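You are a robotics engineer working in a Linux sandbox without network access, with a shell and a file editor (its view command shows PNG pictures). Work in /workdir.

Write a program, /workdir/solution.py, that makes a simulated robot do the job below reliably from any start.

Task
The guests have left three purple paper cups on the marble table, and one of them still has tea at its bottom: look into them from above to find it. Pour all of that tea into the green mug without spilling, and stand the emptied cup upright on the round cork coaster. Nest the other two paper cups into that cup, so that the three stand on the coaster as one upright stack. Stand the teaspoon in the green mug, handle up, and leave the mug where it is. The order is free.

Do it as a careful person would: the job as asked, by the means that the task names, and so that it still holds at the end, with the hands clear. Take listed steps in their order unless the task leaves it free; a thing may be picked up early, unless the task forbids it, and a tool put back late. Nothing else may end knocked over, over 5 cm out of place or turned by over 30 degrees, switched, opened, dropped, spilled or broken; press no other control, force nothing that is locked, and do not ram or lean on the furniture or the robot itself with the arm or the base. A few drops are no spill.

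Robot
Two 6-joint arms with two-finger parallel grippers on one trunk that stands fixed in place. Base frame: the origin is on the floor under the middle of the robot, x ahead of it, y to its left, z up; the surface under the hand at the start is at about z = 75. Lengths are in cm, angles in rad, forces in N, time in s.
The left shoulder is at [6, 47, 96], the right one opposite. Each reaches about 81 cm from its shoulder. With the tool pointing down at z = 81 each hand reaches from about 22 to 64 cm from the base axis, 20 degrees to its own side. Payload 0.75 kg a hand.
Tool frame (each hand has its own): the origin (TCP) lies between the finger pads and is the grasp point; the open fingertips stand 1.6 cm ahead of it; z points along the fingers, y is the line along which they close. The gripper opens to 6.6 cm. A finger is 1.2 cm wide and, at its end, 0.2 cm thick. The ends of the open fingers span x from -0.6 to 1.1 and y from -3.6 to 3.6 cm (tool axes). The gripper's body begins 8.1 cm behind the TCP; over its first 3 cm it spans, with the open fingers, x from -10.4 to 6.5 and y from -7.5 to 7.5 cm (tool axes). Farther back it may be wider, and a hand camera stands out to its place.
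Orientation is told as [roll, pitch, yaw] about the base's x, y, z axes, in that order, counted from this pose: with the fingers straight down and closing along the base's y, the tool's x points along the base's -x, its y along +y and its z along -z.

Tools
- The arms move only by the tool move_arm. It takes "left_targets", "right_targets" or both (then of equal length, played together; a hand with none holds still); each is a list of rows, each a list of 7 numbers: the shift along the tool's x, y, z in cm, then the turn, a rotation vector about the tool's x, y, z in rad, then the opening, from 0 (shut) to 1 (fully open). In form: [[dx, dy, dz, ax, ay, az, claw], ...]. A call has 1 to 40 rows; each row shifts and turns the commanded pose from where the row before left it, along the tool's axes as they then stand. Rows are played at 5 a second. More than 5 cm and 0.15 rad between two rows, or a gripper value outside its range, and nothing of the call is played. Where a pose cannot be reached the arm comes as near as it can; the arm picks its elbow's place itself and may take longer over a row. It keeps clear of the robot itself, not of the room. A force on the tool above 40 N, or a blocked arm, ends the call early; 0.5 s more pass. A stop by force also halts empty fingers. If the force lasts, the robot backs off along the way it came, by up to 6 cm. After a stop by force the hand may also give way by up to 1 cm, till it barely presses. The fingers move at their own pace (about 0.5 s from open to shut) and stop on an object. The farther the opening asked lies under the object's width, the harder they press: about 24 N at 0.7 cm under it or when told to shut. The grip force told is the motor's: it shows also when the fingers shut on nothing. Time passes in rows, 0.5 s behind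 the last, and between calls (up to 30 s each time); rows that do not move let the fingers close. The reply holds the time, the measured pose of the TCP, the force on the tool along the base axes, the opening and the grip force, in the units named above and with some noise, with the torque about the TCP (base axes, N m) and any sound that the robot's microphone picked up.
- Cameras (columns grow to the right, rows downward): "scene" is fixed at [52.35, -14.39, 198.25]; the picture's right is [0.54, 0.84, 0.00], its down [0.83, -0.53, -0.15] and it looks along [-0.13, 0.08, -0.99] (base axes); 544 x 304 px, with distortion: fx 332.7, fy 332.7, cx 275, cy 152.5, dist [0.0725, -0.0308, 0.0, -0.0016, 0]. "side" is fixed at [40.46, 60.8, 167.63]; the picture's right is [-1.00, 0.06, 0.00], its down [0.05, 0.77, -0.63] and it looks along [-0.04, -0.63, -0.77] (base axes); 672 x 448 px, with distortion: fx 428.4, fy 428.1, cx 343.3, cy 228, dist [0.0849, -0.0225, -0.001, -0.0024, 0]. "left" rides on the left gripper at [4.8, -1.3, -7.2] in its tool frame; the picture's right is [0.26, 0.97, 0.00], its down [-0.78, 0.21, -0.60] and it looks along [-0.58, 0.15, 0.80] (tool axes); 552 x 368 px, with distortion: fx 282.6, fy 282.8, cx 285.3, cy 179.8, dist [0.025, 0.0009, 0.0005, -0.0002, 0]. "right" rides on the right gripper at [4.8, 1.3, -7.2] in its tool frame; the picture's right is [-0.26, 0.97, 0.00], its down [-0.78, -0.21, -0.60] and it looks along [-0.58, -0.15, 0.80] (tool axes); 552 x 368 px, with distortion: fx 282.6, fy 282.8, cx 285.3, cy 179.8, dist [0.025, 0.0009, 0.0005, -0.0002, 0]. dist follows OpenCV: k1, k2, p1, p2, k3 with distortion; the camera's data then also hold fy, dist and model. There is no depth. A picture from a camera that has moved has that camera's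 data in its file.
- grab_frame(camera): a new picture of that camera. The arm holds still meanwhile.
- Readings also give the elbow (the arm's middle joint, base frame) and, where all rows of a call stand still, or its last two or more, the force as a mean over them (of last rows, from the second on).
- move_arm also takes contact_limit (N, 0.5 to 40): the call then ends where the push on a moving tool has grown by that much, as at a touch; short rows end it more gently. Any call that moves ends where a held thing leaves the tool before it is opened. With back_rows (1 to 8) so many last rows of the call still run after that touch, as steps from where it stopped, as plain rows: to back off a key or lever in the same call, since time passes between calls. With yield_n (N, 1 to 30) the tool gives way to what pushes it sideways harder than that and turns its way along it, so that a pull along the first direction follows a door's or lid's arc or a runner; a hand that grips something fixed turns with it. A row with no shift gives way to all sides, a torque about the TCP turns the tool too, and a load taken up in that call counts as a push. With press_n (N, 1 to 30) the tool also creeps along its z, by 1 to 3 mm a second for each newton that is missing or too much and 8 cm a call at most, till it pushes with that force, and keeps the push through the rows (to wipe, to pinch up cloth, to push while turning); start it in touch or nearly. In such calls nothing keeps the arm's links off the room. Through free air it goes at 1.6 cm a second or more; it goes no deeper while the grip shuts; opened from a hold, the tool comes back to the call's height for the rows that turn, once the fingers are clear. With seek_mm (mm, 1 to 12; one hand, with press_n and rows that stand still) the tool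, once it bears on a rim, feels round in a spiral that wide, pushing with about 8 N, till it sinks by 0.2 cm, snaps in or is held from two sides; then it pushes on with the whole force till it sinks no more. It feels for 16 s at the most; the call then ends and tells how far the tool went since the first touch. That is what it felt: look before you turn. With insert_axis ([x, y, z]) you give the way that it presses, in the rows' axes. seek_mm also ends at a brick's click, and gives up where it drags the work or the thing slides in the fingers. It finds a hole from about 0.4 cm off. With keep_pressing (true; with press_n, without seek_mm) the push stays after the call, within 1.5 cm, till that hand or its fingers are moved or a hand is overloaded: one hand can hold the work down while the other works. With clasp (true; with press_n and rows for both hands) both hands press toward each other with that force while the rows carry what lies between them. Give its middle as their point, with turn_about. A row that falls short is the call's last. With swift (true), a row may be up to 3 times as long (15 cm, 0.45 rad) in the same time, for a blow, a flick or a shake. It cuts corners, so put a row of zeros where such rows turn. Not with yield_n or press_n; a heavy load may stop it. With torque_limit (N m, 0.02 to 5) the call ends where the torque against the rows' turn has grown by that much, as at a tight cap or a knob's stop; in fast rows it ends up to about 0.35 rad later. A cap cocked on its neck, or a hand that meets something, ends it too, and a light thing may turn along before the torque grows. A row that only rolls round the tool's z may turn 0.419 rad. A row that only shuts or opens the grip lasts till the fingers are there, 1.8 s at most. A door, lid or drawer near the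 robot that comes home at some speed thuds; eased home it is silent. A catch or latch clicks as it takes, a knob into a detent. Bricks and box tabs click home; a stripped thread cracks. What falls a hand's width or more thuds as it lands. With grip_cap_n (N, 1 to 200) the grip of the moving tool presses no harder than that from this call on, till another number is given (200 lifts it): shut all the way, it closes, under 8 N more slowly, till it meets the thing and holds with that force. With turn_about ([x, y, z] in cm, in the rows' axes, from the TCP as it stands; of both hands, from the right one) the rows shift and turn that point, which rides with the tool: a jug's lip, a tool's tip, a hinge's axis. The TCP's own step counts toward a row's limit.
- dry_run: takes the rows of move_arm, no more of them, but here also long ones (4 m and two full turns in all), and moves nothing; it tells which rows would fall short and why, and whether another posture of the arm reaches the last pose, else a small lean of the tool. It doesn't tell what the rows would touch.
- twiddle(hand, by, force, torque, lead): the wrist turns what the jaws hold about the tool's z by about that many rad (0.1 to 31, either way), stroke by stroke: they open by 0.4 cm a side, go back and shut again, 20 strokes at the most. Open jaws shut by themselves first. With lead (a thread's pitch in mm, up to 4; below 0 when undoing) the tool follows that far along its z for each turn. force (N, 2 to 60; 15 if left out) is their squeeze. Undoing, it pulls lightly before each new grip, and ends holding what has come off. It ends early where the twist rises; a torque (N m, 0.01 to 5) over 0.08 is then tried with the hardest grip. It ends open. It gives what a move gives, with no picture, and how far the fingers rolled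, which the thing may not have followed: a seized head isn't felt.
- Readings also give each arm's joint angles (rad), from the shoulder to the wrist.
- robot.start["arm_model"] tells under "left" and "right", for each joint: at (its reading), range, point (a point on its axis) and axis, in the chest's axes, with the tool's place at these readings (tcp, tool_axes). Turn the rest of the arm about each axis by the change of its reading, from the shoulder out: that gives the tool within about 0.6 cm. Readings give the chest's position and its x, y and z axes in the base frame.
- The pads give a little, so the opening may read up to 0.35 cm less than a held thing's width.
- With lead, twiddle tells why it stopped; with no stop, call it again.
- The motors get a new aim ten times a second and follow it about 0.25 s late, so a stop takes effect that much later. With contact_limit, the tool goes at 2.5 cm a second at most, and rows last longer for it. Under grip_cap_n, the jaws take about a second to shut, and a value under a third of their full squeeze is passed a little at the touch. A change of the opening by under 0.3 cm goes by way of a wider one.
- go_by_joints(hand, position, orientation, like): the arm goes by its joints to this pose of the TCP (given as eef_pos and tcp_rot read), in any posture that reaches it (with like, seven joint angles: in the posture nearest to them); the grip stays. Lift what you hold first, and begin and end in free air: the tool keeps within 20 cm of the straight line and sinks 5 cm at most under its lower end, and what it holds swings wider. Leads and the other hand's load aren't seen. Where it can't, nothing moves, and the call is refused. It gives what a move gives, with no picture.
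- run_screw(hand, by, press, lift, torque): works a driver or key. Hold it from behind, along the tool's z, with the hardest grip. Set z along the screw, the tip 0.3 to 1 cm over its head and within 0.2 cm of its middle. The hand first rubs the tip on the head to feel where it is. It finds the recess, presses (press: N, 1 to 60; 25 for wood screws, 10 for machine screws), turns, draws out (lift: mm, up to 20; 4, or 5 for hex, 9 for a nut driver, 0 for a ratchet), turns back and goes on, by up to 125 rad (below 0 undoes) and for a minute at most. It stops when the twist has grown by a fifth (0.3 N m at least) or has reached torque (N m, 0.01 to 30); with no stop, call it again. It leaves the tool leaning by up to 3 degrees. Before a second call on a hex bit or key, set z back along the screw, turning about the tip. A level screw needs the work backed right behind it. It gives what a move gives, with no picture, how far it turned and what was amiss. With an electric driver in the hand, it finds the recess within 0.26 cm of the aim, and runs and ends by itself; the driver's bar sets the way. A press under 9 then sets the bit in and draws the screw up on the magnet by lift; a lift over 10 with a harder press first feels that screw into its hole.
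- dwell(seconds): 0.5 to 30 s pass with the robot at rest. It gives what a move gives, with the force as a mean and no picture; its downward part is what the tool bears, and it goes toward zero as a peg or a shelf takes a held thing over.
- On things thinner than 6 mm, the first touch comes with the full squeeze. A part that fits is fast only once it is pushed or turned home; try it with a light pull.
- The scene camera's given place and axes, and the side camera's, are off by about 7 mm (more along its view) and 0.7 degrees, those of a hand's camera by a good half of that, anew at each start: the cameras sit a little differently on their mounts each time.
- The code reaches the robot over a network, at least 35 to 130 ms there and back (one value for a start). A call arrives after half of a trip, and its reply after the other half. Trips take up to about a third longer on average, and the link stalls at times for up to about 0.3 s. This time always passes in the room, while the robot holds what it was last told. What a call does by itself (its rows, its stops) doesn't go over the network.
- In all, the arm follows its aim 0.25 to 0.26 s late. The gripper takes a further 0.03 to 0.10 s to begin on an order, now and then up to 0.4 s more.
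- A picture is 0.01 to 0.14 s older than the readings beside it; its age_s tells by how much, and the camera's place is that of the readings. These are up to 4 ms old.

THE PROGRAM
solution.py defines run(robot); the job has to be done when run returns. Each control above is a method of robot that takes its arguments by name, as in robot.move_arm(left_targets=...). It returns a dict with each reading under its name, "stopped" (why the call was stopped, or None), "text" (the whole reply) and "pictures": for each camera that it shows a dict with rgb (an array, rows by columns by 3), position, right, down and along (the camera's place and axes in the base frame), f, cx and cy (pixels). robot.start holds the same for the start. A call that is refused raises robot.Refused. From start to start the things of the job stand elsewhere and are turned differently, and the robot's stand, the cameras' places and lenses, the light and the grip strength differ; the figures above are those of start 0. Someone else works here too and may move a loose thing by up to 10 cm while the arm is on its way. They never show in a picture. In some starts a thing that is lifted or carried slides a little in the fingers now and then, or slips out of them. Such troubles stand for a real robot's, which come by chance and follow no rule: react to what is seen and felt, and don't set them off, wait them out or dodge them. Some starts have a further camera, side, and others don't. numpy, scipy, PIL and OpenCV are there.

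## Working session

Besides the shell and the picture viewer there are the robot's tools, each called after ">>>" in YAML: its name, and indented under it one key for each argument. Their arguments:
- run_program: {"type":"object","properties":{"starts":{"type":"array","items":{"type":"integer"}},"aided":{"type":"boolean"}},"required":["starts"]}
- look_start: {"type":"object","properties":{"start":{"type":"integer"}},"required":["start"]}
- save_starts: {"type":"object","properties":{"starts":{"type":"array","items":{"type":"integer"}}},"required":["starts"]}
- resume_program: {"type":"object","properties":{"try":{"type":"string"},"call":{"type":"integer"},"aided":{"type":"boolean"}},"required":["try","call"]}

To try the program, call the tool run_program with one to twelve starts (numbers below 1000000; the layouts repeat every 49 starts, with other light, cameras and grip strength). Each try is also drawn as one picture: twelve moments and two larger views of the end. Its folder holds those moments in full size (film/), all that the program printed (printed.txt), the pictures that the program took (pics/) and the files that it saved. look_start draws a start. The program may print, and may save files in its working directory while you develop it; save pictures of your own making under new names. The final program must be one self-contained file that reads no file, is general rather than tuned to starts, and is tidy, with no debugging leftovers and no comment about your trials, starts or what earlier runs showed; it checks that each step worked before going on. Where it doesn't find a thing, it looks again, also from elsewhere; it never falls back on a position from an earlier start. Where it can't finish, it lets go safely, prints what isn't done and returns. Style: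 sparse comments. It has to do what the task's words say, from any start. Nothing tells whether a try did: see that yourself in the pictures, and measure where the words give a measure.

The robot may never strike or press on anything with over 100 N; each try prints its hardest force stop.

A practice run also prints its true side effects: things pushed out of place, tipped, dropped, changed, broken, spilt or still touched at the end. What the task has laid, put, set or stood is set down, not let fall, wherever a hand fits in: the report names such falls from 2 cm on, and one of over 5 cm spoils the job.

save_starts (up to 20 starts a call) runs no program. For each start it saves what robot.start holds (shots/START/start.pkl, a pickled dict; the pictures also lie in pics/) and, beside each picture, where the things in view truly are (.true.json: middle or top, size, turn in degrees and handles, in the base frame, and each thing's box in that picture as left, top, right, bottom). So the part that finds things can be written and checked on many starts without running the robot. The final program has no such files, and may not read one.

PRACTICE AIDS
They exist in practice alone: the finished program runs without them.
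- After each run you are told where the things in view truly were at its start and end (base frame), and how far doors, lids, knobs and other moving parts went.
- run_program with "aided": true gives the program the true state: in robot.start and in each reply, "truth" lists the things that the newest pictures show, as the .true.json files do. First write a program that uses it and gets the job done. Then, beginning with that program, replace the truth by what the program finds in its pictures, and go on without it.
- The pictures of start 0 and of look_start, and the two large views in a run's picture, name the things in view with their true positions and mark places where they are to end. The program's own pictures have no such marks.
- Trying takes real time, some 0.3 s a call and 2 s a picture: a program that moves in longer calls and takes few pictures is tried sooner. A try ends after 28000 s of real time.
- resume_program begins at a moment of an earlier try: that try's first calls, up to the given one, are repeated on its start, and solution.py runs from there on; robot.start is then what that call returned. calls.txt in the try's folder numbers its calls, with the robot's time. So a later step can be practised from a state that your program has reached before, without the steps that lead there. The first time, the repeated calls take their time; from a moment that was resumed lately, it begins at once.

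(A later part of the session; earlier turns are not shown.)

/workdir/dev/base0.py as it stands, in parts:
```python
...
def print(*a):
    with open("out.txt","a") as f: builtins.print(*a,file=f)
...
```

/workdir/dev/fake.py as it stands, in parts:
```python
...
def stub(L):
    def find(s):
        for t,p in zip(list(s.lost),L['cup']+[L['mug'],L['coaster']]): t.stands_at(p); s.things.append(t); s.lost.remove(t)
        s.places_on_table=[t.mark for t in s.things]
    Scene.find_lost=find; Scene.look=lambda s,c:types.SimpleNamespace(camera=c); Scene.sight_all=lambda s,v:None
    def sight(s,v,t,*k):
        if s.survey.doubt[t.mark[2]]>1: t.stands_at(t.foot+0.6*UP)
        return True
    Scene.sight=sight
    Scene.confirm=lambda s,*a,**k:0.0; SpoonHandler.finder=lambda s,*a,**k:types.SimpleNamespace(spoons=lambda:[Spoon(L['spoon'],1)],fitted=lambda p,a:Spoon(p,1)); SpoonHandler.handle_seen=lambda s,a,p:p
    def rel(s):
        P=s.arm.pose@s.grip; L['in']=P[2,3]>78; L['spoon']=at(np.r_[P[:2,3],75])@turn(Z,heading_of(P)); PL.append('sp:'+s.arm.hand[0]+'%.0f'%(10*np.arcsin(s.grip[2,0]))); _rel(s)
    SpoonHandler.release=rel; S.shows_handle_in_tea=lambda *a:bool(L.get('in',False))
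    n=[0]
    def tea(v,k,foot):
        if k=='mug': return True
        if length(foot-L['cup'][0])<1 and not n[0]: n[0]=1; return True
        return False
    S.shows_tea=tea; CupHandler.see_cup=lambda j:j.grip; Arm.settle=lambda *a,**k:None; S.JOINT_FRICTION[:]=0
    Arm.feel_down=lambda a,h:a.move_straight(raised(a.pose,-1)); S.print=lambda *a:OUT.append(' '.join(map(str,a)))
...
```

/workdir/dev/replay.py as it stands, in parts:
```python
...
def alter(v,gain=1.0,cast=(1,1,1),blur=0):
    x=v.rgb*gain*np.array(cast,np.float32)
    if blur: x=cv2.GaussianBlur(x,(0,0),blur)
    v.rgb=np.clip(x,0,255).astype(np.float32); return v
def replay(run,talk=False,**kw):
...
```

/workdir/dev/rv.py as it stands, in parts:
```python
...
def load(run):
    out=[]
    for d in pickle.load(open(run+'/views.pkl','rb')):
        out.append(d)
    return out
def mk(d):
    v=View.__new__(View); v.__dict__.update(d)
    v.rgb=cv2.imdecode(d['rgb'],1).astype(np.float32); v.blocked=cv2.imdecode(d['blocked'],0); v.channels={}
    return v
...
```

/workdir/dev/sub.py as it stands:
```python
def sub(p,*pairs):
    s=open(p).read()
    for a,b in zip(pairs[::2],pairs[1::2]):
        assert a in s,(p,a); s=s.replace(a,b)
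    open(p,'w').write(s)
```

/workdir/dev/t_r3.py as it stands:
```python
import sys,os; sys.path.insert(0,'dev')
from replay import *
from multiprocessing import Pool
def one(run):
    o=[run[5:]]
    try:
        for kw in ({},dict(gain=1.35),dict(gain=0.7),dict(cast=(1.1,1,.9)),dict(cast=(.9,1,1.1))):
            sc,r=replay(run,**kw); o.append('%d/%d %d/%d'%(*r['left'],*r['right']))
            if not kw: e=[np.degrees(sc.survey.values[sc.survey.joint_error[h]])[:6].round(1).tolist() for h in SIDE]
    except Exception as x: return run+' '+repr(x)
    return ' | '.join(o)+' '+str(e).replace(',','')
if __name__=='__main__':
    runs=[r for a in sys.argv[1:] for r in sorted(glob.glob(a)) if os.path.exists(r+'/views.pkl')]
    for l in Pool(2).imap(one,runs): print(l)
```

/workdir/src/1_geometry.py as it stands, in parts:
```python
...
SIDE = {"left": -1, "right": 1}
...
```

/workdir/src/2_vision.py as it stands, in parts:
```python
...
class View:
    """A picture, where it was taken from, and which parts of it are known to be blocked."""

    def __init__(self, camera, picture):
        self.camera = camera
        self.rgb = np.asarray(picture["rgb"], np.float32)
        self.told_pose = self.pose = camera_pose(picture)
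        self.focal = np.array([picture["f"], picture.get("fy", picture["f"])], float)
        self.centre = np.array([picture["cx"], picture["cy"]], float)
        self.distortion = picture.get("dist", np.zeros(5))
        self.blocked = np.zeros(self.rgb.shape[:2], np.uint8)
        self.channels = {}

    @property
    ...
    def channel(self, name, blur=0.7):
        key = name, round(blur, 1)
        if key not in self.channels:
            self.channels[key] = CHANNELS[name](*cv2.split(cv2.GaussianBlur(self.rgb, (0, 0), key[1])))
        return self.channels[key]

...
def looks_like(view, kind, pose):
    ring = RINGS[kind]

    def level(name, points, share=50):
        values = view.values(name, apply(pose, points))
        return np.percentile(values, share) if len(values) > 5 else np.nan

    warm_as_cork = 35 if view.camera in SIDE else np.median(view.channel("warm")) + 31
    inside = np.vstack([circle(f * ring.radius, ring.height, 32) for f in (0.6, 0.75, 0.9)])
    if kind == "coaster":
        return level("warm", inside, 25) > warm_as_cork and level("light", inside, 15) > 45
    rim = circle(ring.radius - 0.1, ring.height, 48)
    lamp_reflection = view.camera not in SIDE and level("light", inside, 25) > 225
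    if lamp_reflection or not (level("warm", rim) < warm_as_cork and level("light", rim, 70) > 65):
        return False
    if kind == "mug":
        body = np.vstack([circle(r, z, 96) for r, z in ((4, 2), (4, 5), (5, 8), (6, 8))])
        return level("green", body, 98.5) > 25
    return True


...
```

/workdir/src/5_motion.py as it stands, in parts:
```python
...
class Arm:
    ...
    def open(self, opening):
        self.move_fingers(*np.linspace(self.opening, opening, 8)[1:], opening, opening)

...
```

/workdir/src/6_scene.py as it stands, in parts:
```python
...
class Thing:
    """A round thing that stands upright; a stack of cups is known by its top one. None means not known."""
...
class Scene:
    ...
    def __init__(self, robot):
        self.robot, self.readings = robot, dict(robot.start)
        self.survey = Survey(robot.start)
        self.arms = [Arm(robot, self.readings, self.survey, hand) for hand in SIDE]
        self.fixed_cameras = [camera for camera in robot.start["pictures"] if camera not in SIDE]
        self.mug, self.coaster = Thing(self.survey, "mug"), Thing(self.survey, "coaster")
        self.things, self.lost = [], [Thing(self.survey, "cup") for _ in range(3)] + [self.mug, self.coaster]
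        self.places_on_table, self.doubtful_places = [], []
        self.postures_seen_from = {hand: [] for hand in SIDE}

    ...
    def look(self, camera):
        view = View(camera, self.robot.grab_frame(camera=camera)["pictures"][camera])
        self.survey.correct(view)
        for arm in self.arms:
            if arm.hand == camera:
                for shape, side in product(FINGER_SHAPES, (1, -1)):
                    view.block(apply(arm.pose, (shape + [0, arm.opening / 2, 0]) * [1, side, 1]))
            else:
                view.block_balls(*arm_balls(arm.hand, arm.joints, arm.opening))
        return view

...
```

```bash
cd /workdir && cat dev/replay.py; cat dev/trace.py; cat dev/t_warm3.py; ls runs | tail -40; ls shots | wc -l
```

```text
import sys,glob,types; sys.path.insert(0,'dev')
from rv import *
import solution as S
def alter(v,gain=1.0,cast=(1,1,1),blur=0):
    x=v.rgb*gain*np.array(cast,np.float32)
    if blur: x=cv2.GaussianBlur(x,(0,0),blur)
    v.rgb=np.clip(x,0,255).astype(np.float32); return v
def replay(run,talk=False,**kw):
    start=pickle.load(open(run+'/log.pkl','rb'))[0][2]
    sc=Scene(types.SimpleNamespace(start=start)); res={h:[] for h in SIDE}
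    for d in load(run):
        if d['why'][-2] not in('find_lost','calibrate'): break
        v=mk(d)
        if v.camera in SIDE: alter(v,**kw)
        sc.survey.correct(v)
        if d['why'][-2]=='find_lost': sc.discover(v); continue
        for t in sorted(sc.things, key=lambda thing: length(v.project(thing.ring) - v.centre)):
            r=sc.sight(v,t); res[v.camera].append(r)
            if talk: print(d['n'],v.camera,t.kind,r,getattr(sc.survey,'last',''))
    return sc,{h:(r.count(True),r.count(False)) for h,r in res.items()}
if __name__=='__main__':
    sc,r=replay(sys.argv[1],True); print(r,[np.degrees(sc.survey.values[sc.survey.joint_error[h]]).round(1) for h in SIDE])


# ======================= development tracer =======================
import pickle as _pk, time as _tm, traceback as _tb, functools as _ft
_LOG=[]; _S={'truth':[], 'depth':0, 'n':0, 't':0, 'job':None, 'pic':0}
def _log(*a):
    with open('out.txt','a') as f: print('%3d %5.0f'%(_S['n'],_S['t']),' '*_S['depth'],*a,file=f)
def _f(v,n=2): return '['+' '.join('%.*f'%(n,x) for x in np.ravel(v))+']'
_KN={'used paper cup':'cup','mug':'mug','coaster':'coaster','teaspoon':'spoon'}
def _true(kind,p):
    c=[]
    for t in _S['truth']:
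        if _KN.get(t['name'])==kind and 'tilt' in t:
            x=np.array(t['centre'],float)
            if kind=='mug': x[:2]-=1.87*np.array([np.cos(np.radians(t['yaw'])),np.sin(np.radians(t['yaw']))])
            c.append((x,t))
    return min(c,key=lambda c:length(c[0]-p)) if c else (None,None)
def _watch():
    now=[(t['name'],np.array(t['centre']),t['tilt']) for t in _S['truth'] if 'tilt' in t and t['name'] in _KN]; old=_S.get('old'); _S['old']=now; j=_S['job']
    if not old or not j: return
    held=[apply(a.pose,a.load).mean(0) for a in j.scene.arms if a.load is not None]
    new=[x for x in now if not any(x[0]==o[0] and length(x[1]-o[1])<0.75 for o in old)]
    for m,d,u in old:
        if any(m==x[0] and length(x[1]-d)<0.75 for x in now) or any(length(h-d)<5 for h in held): continue
        c=[x for x in new if x[0]==m]
        if c: _log('** MOVED',m,d,'->',[(x[1],x[2]) for x in c],'tcp',[_f(origin(a.pose),0) for a in j.scene.arms])
def _start(st):
    st=dict(st)
    if _NOSIDE(st): st['pictures']={k:v for k,v in st['pictures'].items() if k!='side'}
    _log('cameras',list(st['pictures'])); return st
_NOSIDE=lambda st:int(round(st['left_eef_pos'][0]*100))%2==0
class _Robot:
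    def __init__(s,r): s.r=r; s.start=_start(r.start); s.Refused=r.Refused; _S['truth']=r.start.get('truth',[]); _LOG.append(('start',{},r.start))
    def __getattr__(s,name):
        def call(**kw):
            r=getattr(s.r,name)(**kw); _S['n']+=1; _S['t']=r.get('time',_S['t']); _S['truth']=r.get('truth',_S['truth'])
            _watch()
            _LOG.append((name,kw,{k:v for k,v in r.items() if k!='pictures'}))
            odd=[x for x in r['text'].split('\n') if not x.startswith(('left_','right_','time','chest','taken','stops so far')) and 'allow a turn' not in x]
            if odd or r['stopped']: _log('!!',name,r['stopped'],odd)
            return r
        return call
def _wrap(cls,name,after=None,enter=False):
    f=getattr(cls,name)
    @_ft.wraps(f)
    def g(*a,**k):
        if enter: _log('>',name,*[getattr(x,'hand',getattr(x,'kind','')) for x in a[1:]]); _S['depth']+=1
        try: r=f(*a,**k)
        except Setback as e:
            if not hasattr(e,'told'): _log('SETBACK',name,e); e.told=1
            raise
        finally:
            if enter: _S['depth']-=1
        if after: after(r,*a,**k)
        return r
    setattr(cls,name,g)
_VIEWS=[]
def _a_look(v,s,cam):
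    v.n=_S['n']; d=dict(v.__dict__); d['rgb']=cv2.imencode('.png',v.rgb.astype(np.uint8))[1]; d['blocked']=cv2.imencode('.png',v.blocked)[1]; d['channels']={}
    d['truth']=_S['truth']; d['things']=[(t.kind,t.foot.copy(),t.body) for t in s.things]; d['arms']={a.hand:(a.pose,a.opening,a.load) for a in s.arms}; d['grip']=_S['job'].cups.grip; d['wet']=_S['job'].tea_cup and _S['job'].tea_cup.wet_side
    d['why']=[x.name for x in _tb.extract_stack() if x.name not in('g','look','_a_look')][-4:]
    _VIEWS.append(d)
def _a_sight(r,s,view,thing,search=0):
    if r is None and not search: return
    x,t=_true(thing.kind,thing.foot+[0,0,7.7]); e=''
    if r and hasattr(s.survey,'last'): e='sur %.1f seen %.2f sup %.2f'%s.survey.last
    if (search and 'look_again' not in [x.name for x in _tb.extract_stack()]) or r is False or (r and s.survey.last[0]>3): _log('sight'+'*'*(search>5),view.camera,thing.kind,r,_f(thing.foot,1),'err '+_f((thing.foot-x)[:2]) if t else '',e,(t['foot_top_z'],t['tilt']) if t and thing.kind=='cup' and t['foot_top_z'][0]!=75 else '')
def _a_sur(r,s,view,kind,fit,mark): s.last=(r,fit.seen,fit.support)
def _a_see(r,j):
    arm,grip=j.arm,j.grip
    T=arm.pose@r; c=apply(T,np.array([[0,0,7.75]]))[0]; x,t=_true('cup',c); d=inverse(grip)@r
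    _log('in hand: pinch',_f(origin(inverse(r))),'turned',_f(np.degrees(rotation_vector(d)),1),'tilt %.1f'%np.degrees(np.arccos(min(1,T[2,2]))),('true %d err %s'%(t['tilt'],_f(c-x)) if t else ''),'open',arm.opening,arm.readings[arm.hand+'_gripper_force'])
_st=Arm.settle
def _settle(s,goal,within=0.2,point=(0,0,0),*a,**k):
    P=np.array([point],float); n=_S['n']; e0=(apply(s.pose,P)-apply(goal,P))[0]; r=_st(s,goal,within,point,*a,**k)
    _log('settle',s.hand,_f(e0),'->',_f((apply(s.pose,P)-apply(goal,P))[0]),_S['n']-n,'q',_f(s.joints,1),'F',_f(s.readings[s.hand+'_ft_force'],0)); return r
Arm.settle=_settle
def _a_cal(r,s,arm):
    v=s.survey; sd=np.sqrt(np.diag(v.covariance)); i=v.joint_error[arm.hand]; m=v.mount_error[arm.hand]
    _log('cal',arm.hand,_f(np.degrees(v.values[i]),1),_f(np.degrees(sd[i]),1),_f(v.values[m][:3]),_f(sd[m][:3]),len(v.sightings[arm.hand]))
def _sp(p): return (_f(origin(p)[:2],1),round(float(np.degrees(np.arctan2(p[1,0],p[0,0])))))
def _tsp():
    x,t=_true('spoon',np.zeros(3)); return ('true',_f(x,1),t['yaw'],t['tilt'],t['foot_top_z']) if t else ''
def _a_sp(r,s):
    _log('spoons','z%.0f'%s.eye[2],[(*_sp(q.pose),round(float(q.score),2)) for q in r[:2]],_tsp())
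def _a_spg(r,s):
    P=s.arm.pose@s.grip; _log('spoon grip',s.arm.opening,s.arm.grip_force,'believed',_f(origin(P@shift(0,0,.7)),1),'tilt %.0f'%np.degrees(np.arcsin(-P[2,0])),_tsp())
_wrap(SpoonFinder,'fitted',lambda r,s,p,a:_log('handle',_sp(p),'->',_sp(r.pose),'%.2f'%r.score,_tsp()))
_wrap(SpoonHandler,'check_grip',_a_spg)
_wrap(SpoonHandler,'plan_grasp',lambda r,s,*a:_log('spoon plan',r and (r[0].hand,'lean %.2f'%np.arcsin(r[1][2,0]))))
_wrap(Arm,'feel_down',lambda r,s,h:_log('feel_down want %.2f at %.2f aimed %.2f'%(h,s.pose[2,3],s.aimed_pose[2,3]),'F',_f(s.readings[s.hand+'_ft_force'],0)))
for _n in ('pick','find','find_near','bring','put','release','recover','stand_in_mug'): _wrap(SpoonHandler,_n,None,True)
_wrap(Scene,'look',_a_look); _wrap(Scene,'sight',_a_sight); _wrap(Survey,'surprise',_a_sur); _wrap(CupHandler,'see_cup',_a_see); _wrap(Scene,'calibrate',_a_cal,True); _wrap(SpoonFinder,'spoons',_a_sp)
_wrap(Scene,'inspect',lambda r,s,t,*a,**k:_log('inspect',t.kind,'tea',t.has_tea,'spoon',t.has_spoon,'foot',_f(t.foot,1),_tsp() if t.kind=='mug' else ''))
_wrap(CupHandler,'plan_grasp',lambda r,j,*a:_log('plan',r and (r[0].hand,'lean %.2f'%np.arcsin(r[1][0,2]))))
for _n in [n for n,f in vars(Job).items() if callable(f) and not n.startswith('_') and not n.endswith('choices') and n not in('on_coaster','next_cup_step','next_spoon_step','not_done')]: _wrap(Job,_n,None,True)
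for _n in ('pick','bring','release','set_down','put_aside','recover'): _wrap(CupHandler,_n,None,True)
_wrap(Job,'__init__',lambda r,j,*a:_S.update(job=j))
_run=run
def run(robot):
    t=_tm.time(); c=_tm.process_time()
    try: _run(_Robot(robot))
    except Exception: _log(_tb.format_exc()); print('CRASH',_tb.format_exc()[-300:])
    finally:
        _log('END real %.0f cpu %.0f'%(_tm.time()-t,_tm.process_time()-c),[(t['name'][-5:],t['centre'],t['tilt'],t['foot_top_z']) for t in _S['truth'] if 'tilt' in t])
        _pk.dump(_LOG,open('log.pkl','wb')); _pk.dump(_VIEWS,open('views.pkl','wb'))
import sys,os; sys.path.insert(0,'dev')
from replay import *
from multiprocessing import Pool
def one(run):
    start=pickle.load(open(run+'/log.pkl','rb'))[0][2]; W={}
    _ll=looks_like
    def ll(view,kind,pose):
        r=_ll(view,kind,pose); ring=RINGS[kind]
        if r:
            if kind=='coaster': w=np.percentile(view.values('warm',apply(pose,np.vstack([circle(f * ring.radius, ring.height, 32) for f in (0.6, 0.75, 0.9)]))),25)
            else: w=np.median(view.values('warm',apply(pose,circle(ring.radius - 0.1, ring.height, 48))))
            W.setdefault((view.camera,kind=='coaster'),[]).append(w)
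        return r
    S.looks_like=ll; replay(run); S.looks_like=_ll
    return [(np.median(View(h,start['pictures'][h]).channel('warm')),max(W[h,False]),np.median(W[h,False]),min(W.get((h,True),[np.nan])),np.median(W.get((h,True),[np.nan]))) for h in SIDE]
if __name__=='__main__':
    runs=[r for a in sys.argv[1:] for r in sorted(glob.glob(a)) if os.path.exists(r+'/views.pkl')]
    R=np.array([x for l in Pool(2).map(one,runs) for x in l]); R=R[np.argsort(R[:,0])]
    print(R[[0,1,2,3,-4,-3,-2,-1]].round(0)); 
    for n,A in (('raw',R[:,1:]),('relative',R[:,1:]-R[:,:1])): print(n,np.nanmean(A,0).round(1),np.nanstd(A,0).round(1),np.nanmin(A,0).round(),np.nanmax(A,0).round())
052_start81
053_start179
053_start56
053_start77
053_start79
053_start85
053_start92
054_start134
054_start32
054_start56
054_start83
054_start85
054_start89
055_start2010
055_start2013
055_start2016
055_start2018
055_start2021
055_start2023
055_start2028
055_start2032
055_start2035
055_start2038
055_start2041
055_start2047
056_start2021
057_start2021
057_start3040
057_start3043
057_start3046
057_start3049
057_start3053
057_start3055
057_start3059
057_start3062
057_start3065
057_start3068
057_start3071
058_start3053
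058_start3065
60
```

```bash
cd /workdir && cat > dev/t_cast.py <<'E'
import sys,os; sys.path.insert(0,'dev')
from rv import *
rows=[]
for f in sorted(glob.glob('shots/*/start.pkl')):
    s=pickle.load(open(f,'rb'))
    rows.append([int(f.split('/')[1])]+[np.median(View(c,s['pictures'][c]).channel('warm')) if c in s['pictures'] else np.nan for c in ('scene','side','left','right')])
R=np.array(rows); print(np.nanmean(R[:,1:],0).round(1),np.nanstd(R[:,1:],0).round(1),np.nanmin(R[:,1:],0).round(),np.nanmax(R[:,1:],0).round())
D={'scene':[],'side':[]}
for run in sorted(glob.glob('runs/0[45]*')):
    if not os.path.exists(run+'/views.pkl'): continue
    s=pickle.load(open(run+'/log.pkl','rb'))[0][2]
    ds=load(run)
    for c in D:
        x=[d for d in ds if d['camera']==c]
        if x: D[c].append([np.median(mk(d).channel('warm'))-np.median(View(c,s['pictures'][c]).channel('warm')) for d in (x[0],x[len(x)//2],x[-1])])
for c in D: print(c,len(D[c]),np.min(D[c]),np.max(D[c]),np.mean(D[c]))
E
OMP_NUM_THREADS=1 python3 dev/t_cast.py
```

```text
[-2.  -1.1 -5.3 -4.8] [4.6 4.2 4.5 4.5] [-19. -11. -16. -13.] [9. 7. 8. 7.]
scene 32 -1.305501 0.5467377 -0.29179713
side 14 -0.81327415 1.9845392 -0.07467935
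```

```bash
cd /workdir && python3 - <<'E'
import sys; sys.path.insert(0,'dev')
from sub import sub
sub('src/2_vision.py',
'''    """A picture, where it was taken from, and which parts of it are known to be blocked."""

    def __init__(self, camera, picture):
        self.camera = camera
''','''    """A picture, where it was taken from, and which parts of it are known to be blocked."""

    def __init__(self, camera, picture, marble_warmth=0.0):
        self.camera, self.marble_warmth = camera, marble_warmth
''',
'''    warm_as_cork = 35 if view.camera in SIDE else np.median(view.channel("warm")) + 31
''','''    warm_as_cork = view.marble_warmth + (37 if view.camera in SIDE else 31)
''')
sub('src/6_scene.py',
'''        self.mug, self.coaster = Thing(self.survey, "mug"), Thing(self.survey, "coaster")
''','''        self.marble_warmth = {camera: np.median(View(camera, picture).channel("warm"))
                              for camera, picture in robot.start["pictures"].items()}
        self.mug, self.coaster = Thing(self.survey, "mug"), Thing(self.survey, "coaster")
''',
'''        view = View(camera, self.robot.grab_frame(camera=camera)["pictures"][camera])
''','''        view = View(camera, self.robot.grab_frame(camera=camera)["pictures"][camera], self.marble_warmth[camera])
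''')
sub('dev/fake.py','Scene.sight_all=lambda s,v:None','Scene.sight_all=lambda s,v:[True]*3')
sub('dev/replay.py','''        if v.camera in SIDE: alter(v,**kw)
''','''        v.marble_warmth=sc.marble_warmth[v.camera]
        if v.camera in SIDE: alter(v,**kw); v.marble_warmth=np.median(alter(View(v.camera,start['pictures'][v.camera]),**kw).channel('warm'))
''')
sub('dev/rv.py',"v=View.__new__(View); v.__dict__.update(d)","v=View.__new__(View); v.marble_warmth=-3; v.__dict__.update(d)")
E
./build.sh final && OMP_NUM_THREADS=1 timeout 570 python3 dev/t_r3.py 'runs/05[3-8]*' 'runs/044*' | cut -c1-100
```

```text
1779 solution.py
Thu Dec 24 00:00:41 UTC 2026
053_start179 | 16/0 19/0 | 15/1 19/0 | 16/0 19/0 | 16/0 19/0 | 16/0 19/0 [[-0.1 -0.2 0.1 1.3 -2.0 4.
053_start56 | 16/0 14/1 | 16/0 14/1 | 16/0 14/1 | 16/0 14/1 | 16/0 14/1 [[-0.7 0.2 -0.2 0.2 0.4 -2.1
053_start77 | 14/0 13/0 | 14/0 13/0 | 14/0 13/0 | 14/0 13/0 | 14/0 13/0 [[0.1 0.2 0.1 -1.4 -1.1 1.2]
053_start79 | 13/0 15/0 | 13/0 15/0 | 13/1 15/0 | 14/0 15/0 | 13/0 15/0 [[-1.7 -0.3 0.3 4.3 0.9 -0.5
053_start85 | 14/0 15/0 | 14/0 15/0 | 14/0 15/0 | 14/0 15/0 | 14/0 15/0 [[0.9 0.1 -0.2 -2.2 0.6 2.0]
053_start92 | 17/0 19/0 | 17/0 19/0 | 17/0 19/0 | 17/0 19/0 | 17/0 19/0 [[0.5 0.2 -0.2 -1.2 -0.2 2.3
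054_start134 | 13/0 15/0 | 13/0 15/0 | 13/0 15/0 | 13/0 15/0 | 13/0 15/0 [[0.8 0.4 -0.2 -2.3 0.2 2.4
054_start32 | 14/1 15/0 | 14/1 15/0 | 14/1 15/0 | 15/0 15/0 | 14/1 15/0 [[0.3 -0.1 0.1 1.2 -2.4 4.0]
054_start56 | 16/0 14/1 | 16/0 14/1 | 16/0 14/1 | 16/0 14/1 | 16/0 14/1 [[-0.8 0.2 -0.2 0.2 0.4 -2.2
054_start83 | 16/0 16/0 | 16/0 16/0 | 16/0 16/0 | 16/0 16/0 | 16/0 16/0 [[0.1 -0.1 0.2 -0.3 -1.6 3.0
054_start85 | 14/0 15/0 | 14/0 15/0 | 14/0 15/0 | 14/0 15/0 | 14/0 15/0 [[0.9 0.1 -0.2 -2.3 0.5 2.0]
054_start89 | 16/0 14/1 | 16/0 13/2 | 16/0 14/1 | 16/0 13/2 | 16/0 14/1 [[-0.7 0.1 0.3 -0.1 1.2 -5.7
056_start2021 | 15/0 19/0 | 15/0 19/0 | 15/0 19/0 | 15/0 19/0 | 15/0 19/0 [[1.4 0.4 0.2 -3.9 -1.0 5.
058_start3053 | 15/0 15/0 | 15/0 15/0 | 15/0 15/0 | 15/0 15/0 | 15/0 15/0 [[-0.2 -0.0 -0.3 1.7 -0.5 
058_start3065 | 19/0 19/0 | 19/0 19/0 | 19/0 19/0 | 19/0 19/0 | 19/0 19/0 [[-0.6 0.1 -0.0 1.0 -1.3 0
044_start147 | 16/0 19/0 | 16/0 19/0 | 16/0 19/0 | 16/0 19/0 | 16/0 19/0 [[-1.6 -0.2 0.6 2.8 -0.3 0.
044_start148 | 15/0 19/0 | 15/0 19/0 | 15/0 19/0 | 14/1 19/0 | 14/1 19/0 [[1.3 0.1 0.1 -3.7 -1.8 -1.
044_start149 | 16/0 15/0 | 16/0 16/0 | 16/0 15/0 | 16/0 15/0 | 16/0 15/0 [[0.5 0.4 -0.4 -0.4 -0.9 2.
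044_start150 | 15/0 17/0 | 15/0 17/0 | 15/0 17/0 | 15/0 17/0 | 15/0 17/0 [[-0.7 -0.1 0.2 1.0 1.8 -0.
044_start151 | 14/0 20/0 | 14/0 20/0 | 14/0 20/0 | 14/0 20/0 | 14/0 20/0 [[-0.1 -0.0 0.2 -1.2 0.1 2.
044_start152 | 18/0 18/0 | 18/0 18/0 | 18/0 18/0 | 18/0 18/0 | 18/0 18/0 [[1.2 0.2 0.0 -4.9 -1.3 0.4
044_start154 | 15/0 19/1 | 15/0 19/1 | 15/0 19/1 | 15/0 19/1 | 15/0 19/1 [[-0.3 -0.0 -0.0 0.2 0.8 -2
044_start155 | 13/0 20/1 | 12/1 21/0 | 13/0 20/1 | 13/0 20/1 | 13/0 20/1 [[-0.4 0.0 0.2 0.7 0.7 -0.1
044_start156 | 16/0 17/0 | 16/0 18/0 | 16/0 17/0 | 16/0 17/0 | 16/0 17/0 [[1.0 0.1 -0.3 -2.4 -0.7 -0
044_start164 | 17/0 17/0 | 17/0 17/0 | 17/0 17/0 | 16/0 17/0 | 17/0 17/0 [[0.3 0.1 -0.2 -2.7 2.3 -0.
044_start165 | 17/0 15/0 | 17/0 16/0 | 17/0 15/0 | 17/0 16/0 | 17/0 15/0 [[-0.1 -0.2 0.1 0.7 -1.6 -2
044_start166 | 16/0 17/0 | 16/0 17/0 | 16/0 17/0 | 16/0 17/0 | 16/0 17/0 [[-0.9 0.0 0.4 0.8 0.2 0.5]
```

```bash
cd /workdir && python3 dev/fake.py 32 38 0; python3 -m pyflakes solution.py 2>&1 | head; awk 'length>130' solution.py | wc -l
```

```text
32 All done. mu:r0 co:l0 cu:l0 cu:l2 sp:r-4 sp:r3 sim 379 calls 125 cpu 10 [31.8  1.8] [ 40. -21.]
38 All done. mu:l0 cu:l0 cu:l0 sp:r4 sim 323 calls 97 cpu 9 [32.  19.4] [33.  9.]
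0 All done. mu:r0 co:l0 cu:l0 cu:l4 sp:r4 sim 324 calls 104 cpu 8 [39.8 -1.3] [ 40. -20.]
python3.13: No module named pyflakes
0
```

>>> run_program:
  starts: [3053,4999,5003,5007,5010,5014,5018,5022,5027,5031,5035,5039]

```text
start 3053: the program ran to its end; ended at 375 s after 207 calls; force stops 0; side effects: none; picture: runs/059_start3053/film.png
truly, at the start (base frame, cm): used paper cup middle [40.4, 13.9, 82.7], turned -146.0 degrees; mug middle [31.8, -9.5, 79.7], turned 58.0 degrees; coaster top [40.8, 38.4, 75.6], turned -86.0 degrees; used paper cup middle [61.8, 28.6, 82.7], turned -22.0 degrees; used paper cup middle [42.7, 54.0, 82.7], turned -122.0 degrees; cup far top [61.8, 28.6, 75.9], turned -22.0 degrees; teaspoon middle [39.6, -31.6, 75.7], turned -69.0 degrees; mug green top [30.9, -11.0, 75.7], turned 58.0 degrees; coaster middle [40.8, 38.4, 75.3], turned -86.0 degrees
truly, at the end (base frame, cm): used paper cup middle [40.6, 38.5, 83.3], turned -116.0 degrees; mug middle [31.8, -9.5, 79.7], turned 58.0 degrees; coaster top [40.8, 38.4, 75.6], turned -86.0 degrees; used paper cup middle [40.6, 38.5, 84.7], turned -152.0 degrees; cup near top [40.6, 38.5, 76.5], turned -116.0 degrees; used paper cup middle [40.6, 38.5, 86.0], turned -26.0 degrees; cup right top [40.6, 38.5, 77.8], turned -152.0 degrees; teaspoon middle [30.0, -9.3, 81.9], turned -58.0 degrees; mug green top [30.9, -11.0, 75.7], turned 58.0 degrees; coaster middle [40.8, 38.4, 75.3], turned -86.0 degrees
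All done.

start 4999: the program ran to its end; ended at 393 s after 189 calls; force stops 0; side effects: none; picture: runs/059_start4999/film.png
truly, at the start (base frame, cm): used paper cup middle [38.3, 18.8, 82.7], turned -175.0 degrees; mug middle [43.9, -2.6, 79.7], turned -53.0 degrees; coaster top [33.2, 43.0, 75.6], turned 83.0 degrees; used paper cup middle [61.3, 26.9, 82.7], turned 66.0 degrees; used paper cup middle [46.4, 35.6, 82.7], turned 70.0 degrees; cup far top [61.3, 26.9, 75.9], turned 66.0 degrees; teaspoon middle [39.9, -43.9, 75.7], turned 145.0 degrees; mug green top [42.8, -1.2, 75.7], turned -53.0 degrees; coaster middle [33.2, 43.0, 75.3], turned 83.0 degrees
truly, at the end (base frame, cm): used paper cup middle [33.1, 43.0, 83.3], turned -85.0 degrees; mug middle [43.9, -2.6, 79.7], turned -53.0 degrees; coaster top [33.2, 43.0, 75.6], turned 83.0 degrees; used paper cup middle [33.1, 43.0, 85.2], turned 86.0 degrees; cup near top [33.1, 43.0, 76.5], turned -85.0 degrees; used paper cup middle [33.1, 43.0, 86.9], turned 110.0 degrees; cup right top [33.1, 43.0, 78.3], turned 86.0 degrees; teaspoon middle [45.4, -1.2, 82.3], turned 178.0 degrees; mug green top [42.8, -1.2, 75.7], turned -53.0 degrees; coaster middle [33.2, 43.0, 75.3], turned 83.0 degrees
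All done.

start 5003: the program ran to its end; ended at 380 s after 205 calls; force stops 0; side effects: none; picture: runs/059_start5003/film.png
truly, at the start (base frame, cm): used paper cup middle [36.1, 7.9, 82.7], turned 20.0 degrees; mug middle [25.3, -11.6, 79.7], turned -85.0 degrees; coaster top [28.4, 25.0, 75.6], turned 25.0 degrees; used paper cup middle [61.7, 21.6, 82.7], turned 37.0 degrees; used paper cup middle [41.3, 40.2, 82.7], turned 104.0 degrees; cup far top [61.7, 21.6, 75.9], turned 37.0 degrees; teaspoon middle [44.8, -47.5, 75.7], turned -74.0 degrees; mug green top [25.1, -9.8, 75.7], turned -85.0 degrees; coaster middle [28.4, 25.0, 75.3], turned 25.0 degrees
truly, at the end (base frame, cm): used paper cup middle [28.7, 25.1, 83.3], turned 35.0 degrees; mug middle [25.3, -11.6, 79.7], turned -85.0 degrees; coaster top [28.4, 25.0, 75.6], turned 25.0 degrees; used paper cup middle [28.7, 25.1, 84.7], turned 71.0 degrees; cup near top [28.7, 25.1, 76.5], turned 35.0 degrees; used paper cup middle [28.7, 25.1, 86.4], turned -6.0 degrees; cup right top [28.7, 25.1, 77.8], turned 71.0 degrees; teaspoon middle [23.4, -7.9, 82.3], turned -46.0 degrees; mug green top [25.1, -9.8, 75.7], turned -85.0 degrees
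All done.

start 5007: the program ran to its end; ended at 429 s after 256 calls; force stops 0; side effects: none; picture: runs/059_start5007/film.png
truly, at the start (base frame, cm): used paper cup middle [46.4, 11.2, 82.7], turned 134.0 degrees; mug middle [47.8, -15.7, 79.7], turned -33.0 degrees; coaster top [41.5, 26.9, 75.6], turned 53.0 degrees; used paper cup middle [66.4, 23.6, 82.7], turned -57.0 degrees; used paper cup middle [51.0, 48.1, 82.7], turned 167.0 degrees; cup far top [66.4, 23.6, 75.9], turned -57.0 degrees; teaspoon middle [40.8, -33.5, 75.7], turned -85.0 degrees; mug green top [46.3, -14.7, 75.7], turned -33.0 degrees; coaster middle [41.5, 26.9, 75.3], turned 53.0 degrees
truly, at the end (base frame, cm): used paper cup middle [41.5, 27.1, 83.3], turned 157.0 degrees; mug middle [47.8, -15.7, 79.7], turned -33.0 degrees; coaster top [41.5, 26.9, 75.6], turned 53.0 degrees; used paper cup middle [41.5, 27.1, 84.8], turned 138.0 degrees; cup near top [41.5, 27.1, 76.5], turned 157.0 degrees; used paper cup middle [41.5, 27.1, 86.1], turned -60.0 degrees; cup right top [41.5, 27.1, 77.9], turned 138.0 degrees; teaspoon middle [45.7, -12.7, 82.1], turned -74.0 degrees; mug green top [46.3, -14.7, 75.7], turned -33.0 degrees
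All done.

start 5010: the program ran to its end; ended at 383 s after 209 calls; force stops 0; side effects: none; picture: runs/059_start5010/film.png
truly, at the start (base frame, cm): used paper cup middle [42.0, 22.8, 82.7], turned -87.0 degrees; mug middle [50.1, 8.8, 79.7], turned 61.0 degrees; coaster top [43.1, 43.3, 75.6], turned -128.0 degrees; used paper cup middle [63.5, 38.8, 82.7], turned 28.0 degrees; used paper cup middle [48.0, 61.0, 82.7], turned -30.0 degrees; cup far top [63.5, 38.8, 75.9], turned 28.0 degrees; teaspoon middle [47.5, -43.8, 75.7], turned -4.0 degrees; mug green top [49.2, 7.2, 75.7], turned 61.0 degrees; coaster middle [43.1, 43.3, 75.3], turned -128.0 degrees
truly, at the end (base frame, cm): used paper cup middle [43.3, 43.1, 83.3], turned -58.0 degrees; mug middle [50.1, 8.8, 79.7], turned 61.0 degrees; coaster top [43.1, 43.3, 75.6], turned -128.0 degrees; used paper cup middle [43.3, 43.1, 84.7], turned -58.0 degrees; cup near top [43.3, 43.1, 76.5], turned -58.0 degrees; used paper cup middle [43.3, 43.1, 86.2], turned 30.0 degrees; cup right top [43.3, 43.1, 77.8], turned -58.0 degrees; teaspoon middle [49.8, 9.1, 82.0], turned -103.0 degrees; mug green top [49.2, 7.2, 75.7], turned 61.0 degrees; coaster middle [43.1, 43.3, 75.3], turned -128.0 degrees
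All done.

start 5014: the program ran to its end; ended at 380 s after 203 calls; force stops 0; side effects: none; picture: runs/059_start5014/film.png
truly, at the start (base frame, cm): used paper cup middle [40.3, 20.1, 82.7], turned 87.0 degrees; mug middle [41.8, 5.9, 79.7], turned -115.0 degrees; coaster top [32.5, 34.3, 75.6], turned 18.0 degrees; used paper cup middle [67.1, 28.7, 82.7], turned -65.0 degrees; cup near top [40.3, 20.1, 75.9], turned 87.0 degrees; used paper cup middle [49.7, 42.4, 82.7], turned 153.0 degrees; cup far top [67.1, 28.7, 75.9], turned -65.0 degrees; teaspoon middle [49.1, -47.2, 75.7], turned -28.0 degrees; mug green top [42.6, 7.5, 75.7], turned -115.0 degrees; coaster middle [32.5, 34.3, 75.3], turned 18.0 degrees
truly, at the end (base frame, cm): used paper cup middle [32.5, 34.4, 83.3], turned 103.0 degrees; mug middle [41.8, 5.9, 79.7], turned -115.0 degrees; coaster top [32.5, 34.3, 75.6], turned 18.0 degrees; used paper cup middle [32.5, 34.4, 84.7], turned 140.0 degrees; cup near top [32.5, 34.4, 76.5], turned 103.0 degrees; used paper cup middle [32.5, 34.4, 86.4], turned -126.0 degrees; cup right top [32.5, 34.4, 77.8], turned 140.0 degrees; teaspoon middle [42.7, 9.6, 82.0], turned -88.0 degrees; mug green top [42.6, 7.5, 75.7], turned -115.0 degrees; coaster middle [32.5, 34.3, 75.3], turned 18.0 degrees
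All done.

start 5018: the program ran to its end; ended at 363 s after 199 calls; force stops 0; side effects: none; picture: runs/059_start5018/film.png
truly, at the start (base frame, cm): used paper cup middle [35.3, 20.1, 82.7], turned -2.0 degrees; mug middle [30.3, -3.5, 79.7], turned -88.0 degrees; coaster top [35.3, 39.1, 75.6], turned -88.0 degrees; used paper cup middle [53.6, 31.1, 82.7], turned -37.0 degrees; used paper cup middle [39.5, 57.4, 82.7], turned 70.0 degrees; cup far top [53.6, 31.1, 75.9], turned -37.0 degrees; teaspoon middle [31.0, -20.5, 75.7], turned -176.0 degrees; mug green top [30.2, -1.7, 75.7], turned -88.0 degrees; coaster middle [35.3, 39.1, 75.3], turned -88.0 degrees
truly, at the end (base frame, cm): used paper cup middle [35.6, 38.8, 83.3], turned 25.0 degrees; mug middle [30.3, -3.5, 79.7], turned -88.0 degrees; coaster top [35.3, 39.1, 75.6], turned -88.0 degrees; used paper cup middle [35.6, 38.8, 84.7], turned 44.0 degrees; cup near top [35.6, 38.8, 76.5], turned 25.0 degrees; used paper cup middle [35.6, 38.8, 86.5], turned -22.0 degrees; cup right top [35.6, 38.8, 77.8], turned 44.0 degrees; teaspoon middle [29.0, 0.4, 82.2], turned -58.0 degrees; mug green top [30.2, -1.7, 75.7], turned -88.0 degrees; coaster middle [35.3, 39.1, 75.3], turned -88.0 degrees
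All done.

start 5022: the program ran to its end; ended at 370 s after 203 calls; force stops 0; side effects: none; picture: runs/059_start5022/film.png
truly, at the start (base frame, cm): used paper cup middle [37.0, 15.3, 82.7], turned -90.0 degrees; mug middle [33.8, 2.7, 79.7], turned 31.0 degrees; coaster top [33.9, 32.1, 75.6], turned 28.0 degrees; used paper cup middle [58.5, 31.6, 82.7], turned -103.0 degrees; used paper cup middle [43.9, 48.6, 82.7], turned 155.0 degrees; cup far top [58.5, 31.6, 75.9], turned -103.0 degrees; teaspoon middle [34.1, -31.5, 75.7], turned -48.0 degrees; mug green top [32.3, 1.8, 75.7], turned 31.0 degrees; coaster middle [33.9, 32.1, 75.3], turned 28.0 degrees
truly, at the end (base frame, cm): used paper cup middle [33.7, 32.0, 83.3], turned -60.0 degrees; mug middle [33.8, 2.7, 79.7], turned 31.0 degrees; coaster top [33.9, 32.1, 75.6], turned 28.0 degrees; used paper cup middle [33.7, 32.0, 85.0], turned 124.0 degrees; cup near top [33.7, 32.0, 76.5], turned -60.0 degrees; used paper cup middle [33.7, 32.0, 86.8], turned -116.0 degrees; cup right top [33.7, 32.0, 78.2], turned 124.0 degrees; teaspoon middle [31.8, 3.7, 81.9], turned -74.0 degrees; mug green top [32.3, 1.8, 75.7], turned 31.0 degrees; coaster middle [33.9, 32.1, 75.3], turned 28.0 degrees
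All done.

start 5027: the program ran to its end; ended at 371 s after 201 calls; force stops 0; side effects: none; picture: runs/059_start5027/film.png
truly, at the start (base frame, cm): used paper cup middle [37.6, 8.0, 82.7], turned 52.0 degrees; mug middle [32.4, -8.3, 79.7], turned 65.0 degrees; coaster top [37.0, 22.2, 75.6], turned -102.0 degrees; used paper cup middle [58.6, 22.4, 82.7], turned 123.0 degrees; used paper cup middle [42.6, 41.7, 82.7], turned -49.0 degrees; cup far top [58.6, 22.4, 75.9], turned 123.0 degrees; teaspoon middle [49.6, -43.3, 75.7], turned 90.0 degrees; mug green top [31.7, -9.9, 75.7], turned 65.0 degrees; coaster middle [37.0, 22.2, 75.3], turned -102.0 degrees
truly, at the end (base frame, cm): used paper cup middle [36.8, 22.0, 83.3], turned 85.0 degrees; mug middle [32.4, -8.3, 79.7], turned 65.0 degrees; coaster top [37.0, 22.2, 75.6], turned -102.0 degrees; used paper cup middle [36.8, 22.0, 84.7], turned -96.0 degrees; cup near top [36.8, 22.0, 76.5], turned 85.0 degrees; used paper cup middle [36.8, 22.0, 86.1], turned 102.0 degrees; cup right top [36.8, 22.0, 77.9], turned -96.0 degrees; teaspoon middle [30.5, -7.6, 82.3], turned -68.0 degrees; mug green top [31.7, -9.9, 75.7], turned 65.0 degrees
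All done.

start 5031: the program ran to its end; ended at 404 s after 244 calls; force stops 0; side effects: none; picture: runs/059_start5031/film.png
truly, at the start (base frame, cm): used paper cup middle [40.6, 3.6, 82.7], turned -173.0 degrees; mug middle [49.6, -10.8, 79.7], turned -53.0 degrees; coaster top [45.8, 26.2, 75.6], turned 91.0 degrees; used paper cup middle [61.2, 17.9, 82.7], turned 117.0 degrees; used paper cup middle [43.5, 42.3, 82.7], turned 157.0 degrees; cup far top [61.2, 17.9, 75.9], turned 117.0 degrees; teaspoon middle [37.5, -43.3, 75.7], turned -153.0 degrees; mug green top [48.5, -9.4, 75.7], turned -53.0 degrees; coaster middle [45.8, 26.2, 75.3], turned 91.0 degrees
truly, at the end (base frame, cm): used paper cup middle [45.0, 26.3, 83.3], turned -126.0 degrees; mug middle [49.6, -10.8, 79.7], turned -53.0 degrees; coaster top [45.8, 26.2, 75.6], turned 91.0 degrees; used paper cup middle [45.0, 26.3, 84.7], turned 127.0 degrees; cup near top [45.0, 26.3, 76.5], turned -126.0 degrees; used paper cup middle [45.0, 26.3, 86.5], turned 115.0 degrees; cup right top [45.0, 26.3, 77.8], turned 127.0 degrees; teaspoon middle [47.9, -7.0, 82.2], turned -74.0 degrees; mug green top [48.5, -9.4, 75.7], turned -53.0 degrees
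All done.

start 5035: the program ran to its end; ended at 366 s after 210 calls; force stops 0; side effects: none; picture: runs/059_start5035/film.png
truly, at the start (base frame, cm): used paper cup middle [36.0, 15.1, 82.7], turned -15.0 degrees; mug middle [39.8, -1.1, 79.7], turned 138.0 degrees; coaster top [35.0, 31.2, 75.6], turned 88.0 degrees; used paper cup middle [60.0, 27.9, 82.7], turned -67.0 degrees; cup near top [36.0, 15.1, 75.9], turned -15.0 degrees; used paper cup middle [42.8, 49.8, 82.7], turned 127.0 degrees; teaspoon middle [37.6, -37.6, 75.7], turned -42.0 degrees; mug green top [41.1, -2.3, 75.7], turned 138.0 degrees; coaster middle [35.0, 31.2, 75.3], turned 88.0 degrees
truly, at the end (base frame, cm): used paper cup middle [35.0, 30.8, 83.3], turned 3.0 degrees; mug middle [39.8, -1.1, 79.7], turned 138.0 degrees; coaster top [35.0, 31.2, 75.6], turned 88.0 degrees; used paper cup middle [35.0, 30.8, 85.2], turned 101.0 degrees; cup near top [35.0, 30.8, 76.5], turned 3.0 degrees; used paper cup middle [35.0, 30.8, 86.5], turned -79.0 degrees; cup right top [35.0, 30.8, 78.3], turned 101.0 degrees; teaspoon middle [41.4, 0.2, 82.3], turned -95.0 degrees; mug green top [41.1, -2.3, 75.7], turned 138.0 degrees; coaster middle [35.0, 31.2, 75.3], turned 88.0 degrees
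All done.

start 5039: the program ran to its end; ended at 379 s after 201 calls; force stops 0; side effects: none; picture: runs/059_start5039/film.png
truly, at the start (base frame, cm): used paper cup middle [31.1, 6.4, 82.7], turned -39.0 degrees; mug middle [44.0, 2.8, 79.7], turned 83.0 degrees; coaster top [26.9, 20.4, 75.6], turned 10.0 degrees; used paper cup middle [51.3, 29.7, 82.7], turned -164.0 degrees; used paper cup middle [39.3, 43.2, 82.7], turned 153.0 degrees; cup far top [51.3, 29.7, 75.9], turned -164.0 degrees; teaspoon middle [38.3, -38.0, 75.7], turned 103.0 degrees; mug green top [43.8, 1.0, 75.7], turned 83.0 degrees; coaster middle [26.9, 20.4, 75.3], turned 10.0 degrees
truly, at the end (base frame, cm): used paper cup middle [26.7, 20.4, 83.3], turned -41.0 degrees; mug middle [44.0, 2.8, 79.7], turned 83.0 degrees; coaster top [27.0, 20.3, 75.6], turned 10.0 degrees; used paper cup middle [26.7, 20.4, 84.7], turned 121.0 degrees; cup near top [26.7, 20.4, 76.5], turned -41.0 degrees; used paper cup middle [26.7, 20.4, 86.4], turned 163.0 degrees; cup right top [26.7, 20.4, 77.8], turned 121.0 degrees; teaspoon middle [46.3, 0.6, 82.3], turned 172.0 degrees; mug green top [43.8, 1.0, 75.7], turned 83.0 degrees
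All done.
```

```bash
cd /workdir && cp solution.py old/run059.py && cat dev/ends.py && python3 dev/ends.py 059 v/e059.png 3053:30.9,-11:40.6,38.5 4999:42.8,-1.2:33.1,43 5003:25.1,-9.8:28.7,25.1 5007:46.3,-14.7:41.5,27.1 5010:49.2,7.2:43.3,43.1 5014:42.6,7.5:32.5,34.4 5018:30.2,-1.7:35.6,38.8 5022:32.3,1.8:33.7,32 5027:31.7,-9.9:36.8,22 5031:48.5,-9.4:45,26.3 5035:41.1,-2.3:35,30.8 5039:43.8,1:26.7,20.4
```

```text
import sys, json, glob, numpy as np, cv2
run=sys.argv[1]; out=sys.argv[2]
items=[a.split(':') for a in sys.argv[3:]]
def proj(c,p):
    d=np.array(p)-c['position']; z=d@c['along']
    return np.array([c['cx']+c['f']*(d@c['right'])/z, c['cy']+c['f']*(d@c['down'])/z]), z
def crop(f,c,p,cm,label):
    im=cv2.imread(f); uv,z=proj(c,p); r=int(c['f']*cm/z)
    im=cv2.getRectSubPix(im,(2*r,2*r),tuple(map(float,uv)))
    im=cv2.resize(im,(210,210),interpolation=cv2.INTER_CUBIC)
    im=np.clip(im*(200/max(np.percentile(im,98),1)),0,255).astype(np.uint8)
    cv2.putText(im,label,(3,14),0,0.45,(0,255,255),1); return im
tiles=[]
for s,mug,co in items:
    mug=[float(v) for v in mug.split(',')]; co=[float(v) for v in co.split(',')]
    fs=sorted(glob.glob(f'runs/{run}_start{s}/pics/*_left.png')+glob.glob(f'runs/{run}_start{s}/pics/*_right.png'))
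    cs=[json.load(open(f[:-3]+'json')) for f in fs]
    cs=[{k:(np.array(v) if isinstance(v,list) else v) for k,v in c.items()} for c in cs]
    def over(c,xy): return np.hypot(*(c['position'][:2]-xy))/(c['position'][2]-76)
    m=[i for i,c in enumerate(cs) if over(c,mug)<0.4][-1]
    def centred(c,p,lo,hi):
        uv,z=proj(c,p); return lo<z<hi and np.hypot(uv[0]-c['cx'],uv[1]-c['cy'])<130 and np.hypot(*(c['position'][:2]-p[:2]))<0.36*z
    k=[i for i in range(1,len(cs)) if centred(cs[i],np.array(co+[91]),15.5,30) and centred(cs[i-1],np.array(mug+[84.4]),15.5,30) and int(fs[i].split('/')[-1][:3])>85] or [m]
    tiles+= [crop(fs[m],cs[m],mug+[83],8,f'{s} mug'), crop(fs[k[0]],cs[k[0]],co+[84],8,f'{s} cup '+fs[k[0]].split('/')[-1][:3])]
while len(tiles)%6: tiles.append(np.zeros_like(tiles[0]))
cv2.imwrite(out,np.vstack([np.hstack(tiles[i:i+6]) for i in range(0,len(tiles),6)]))
```

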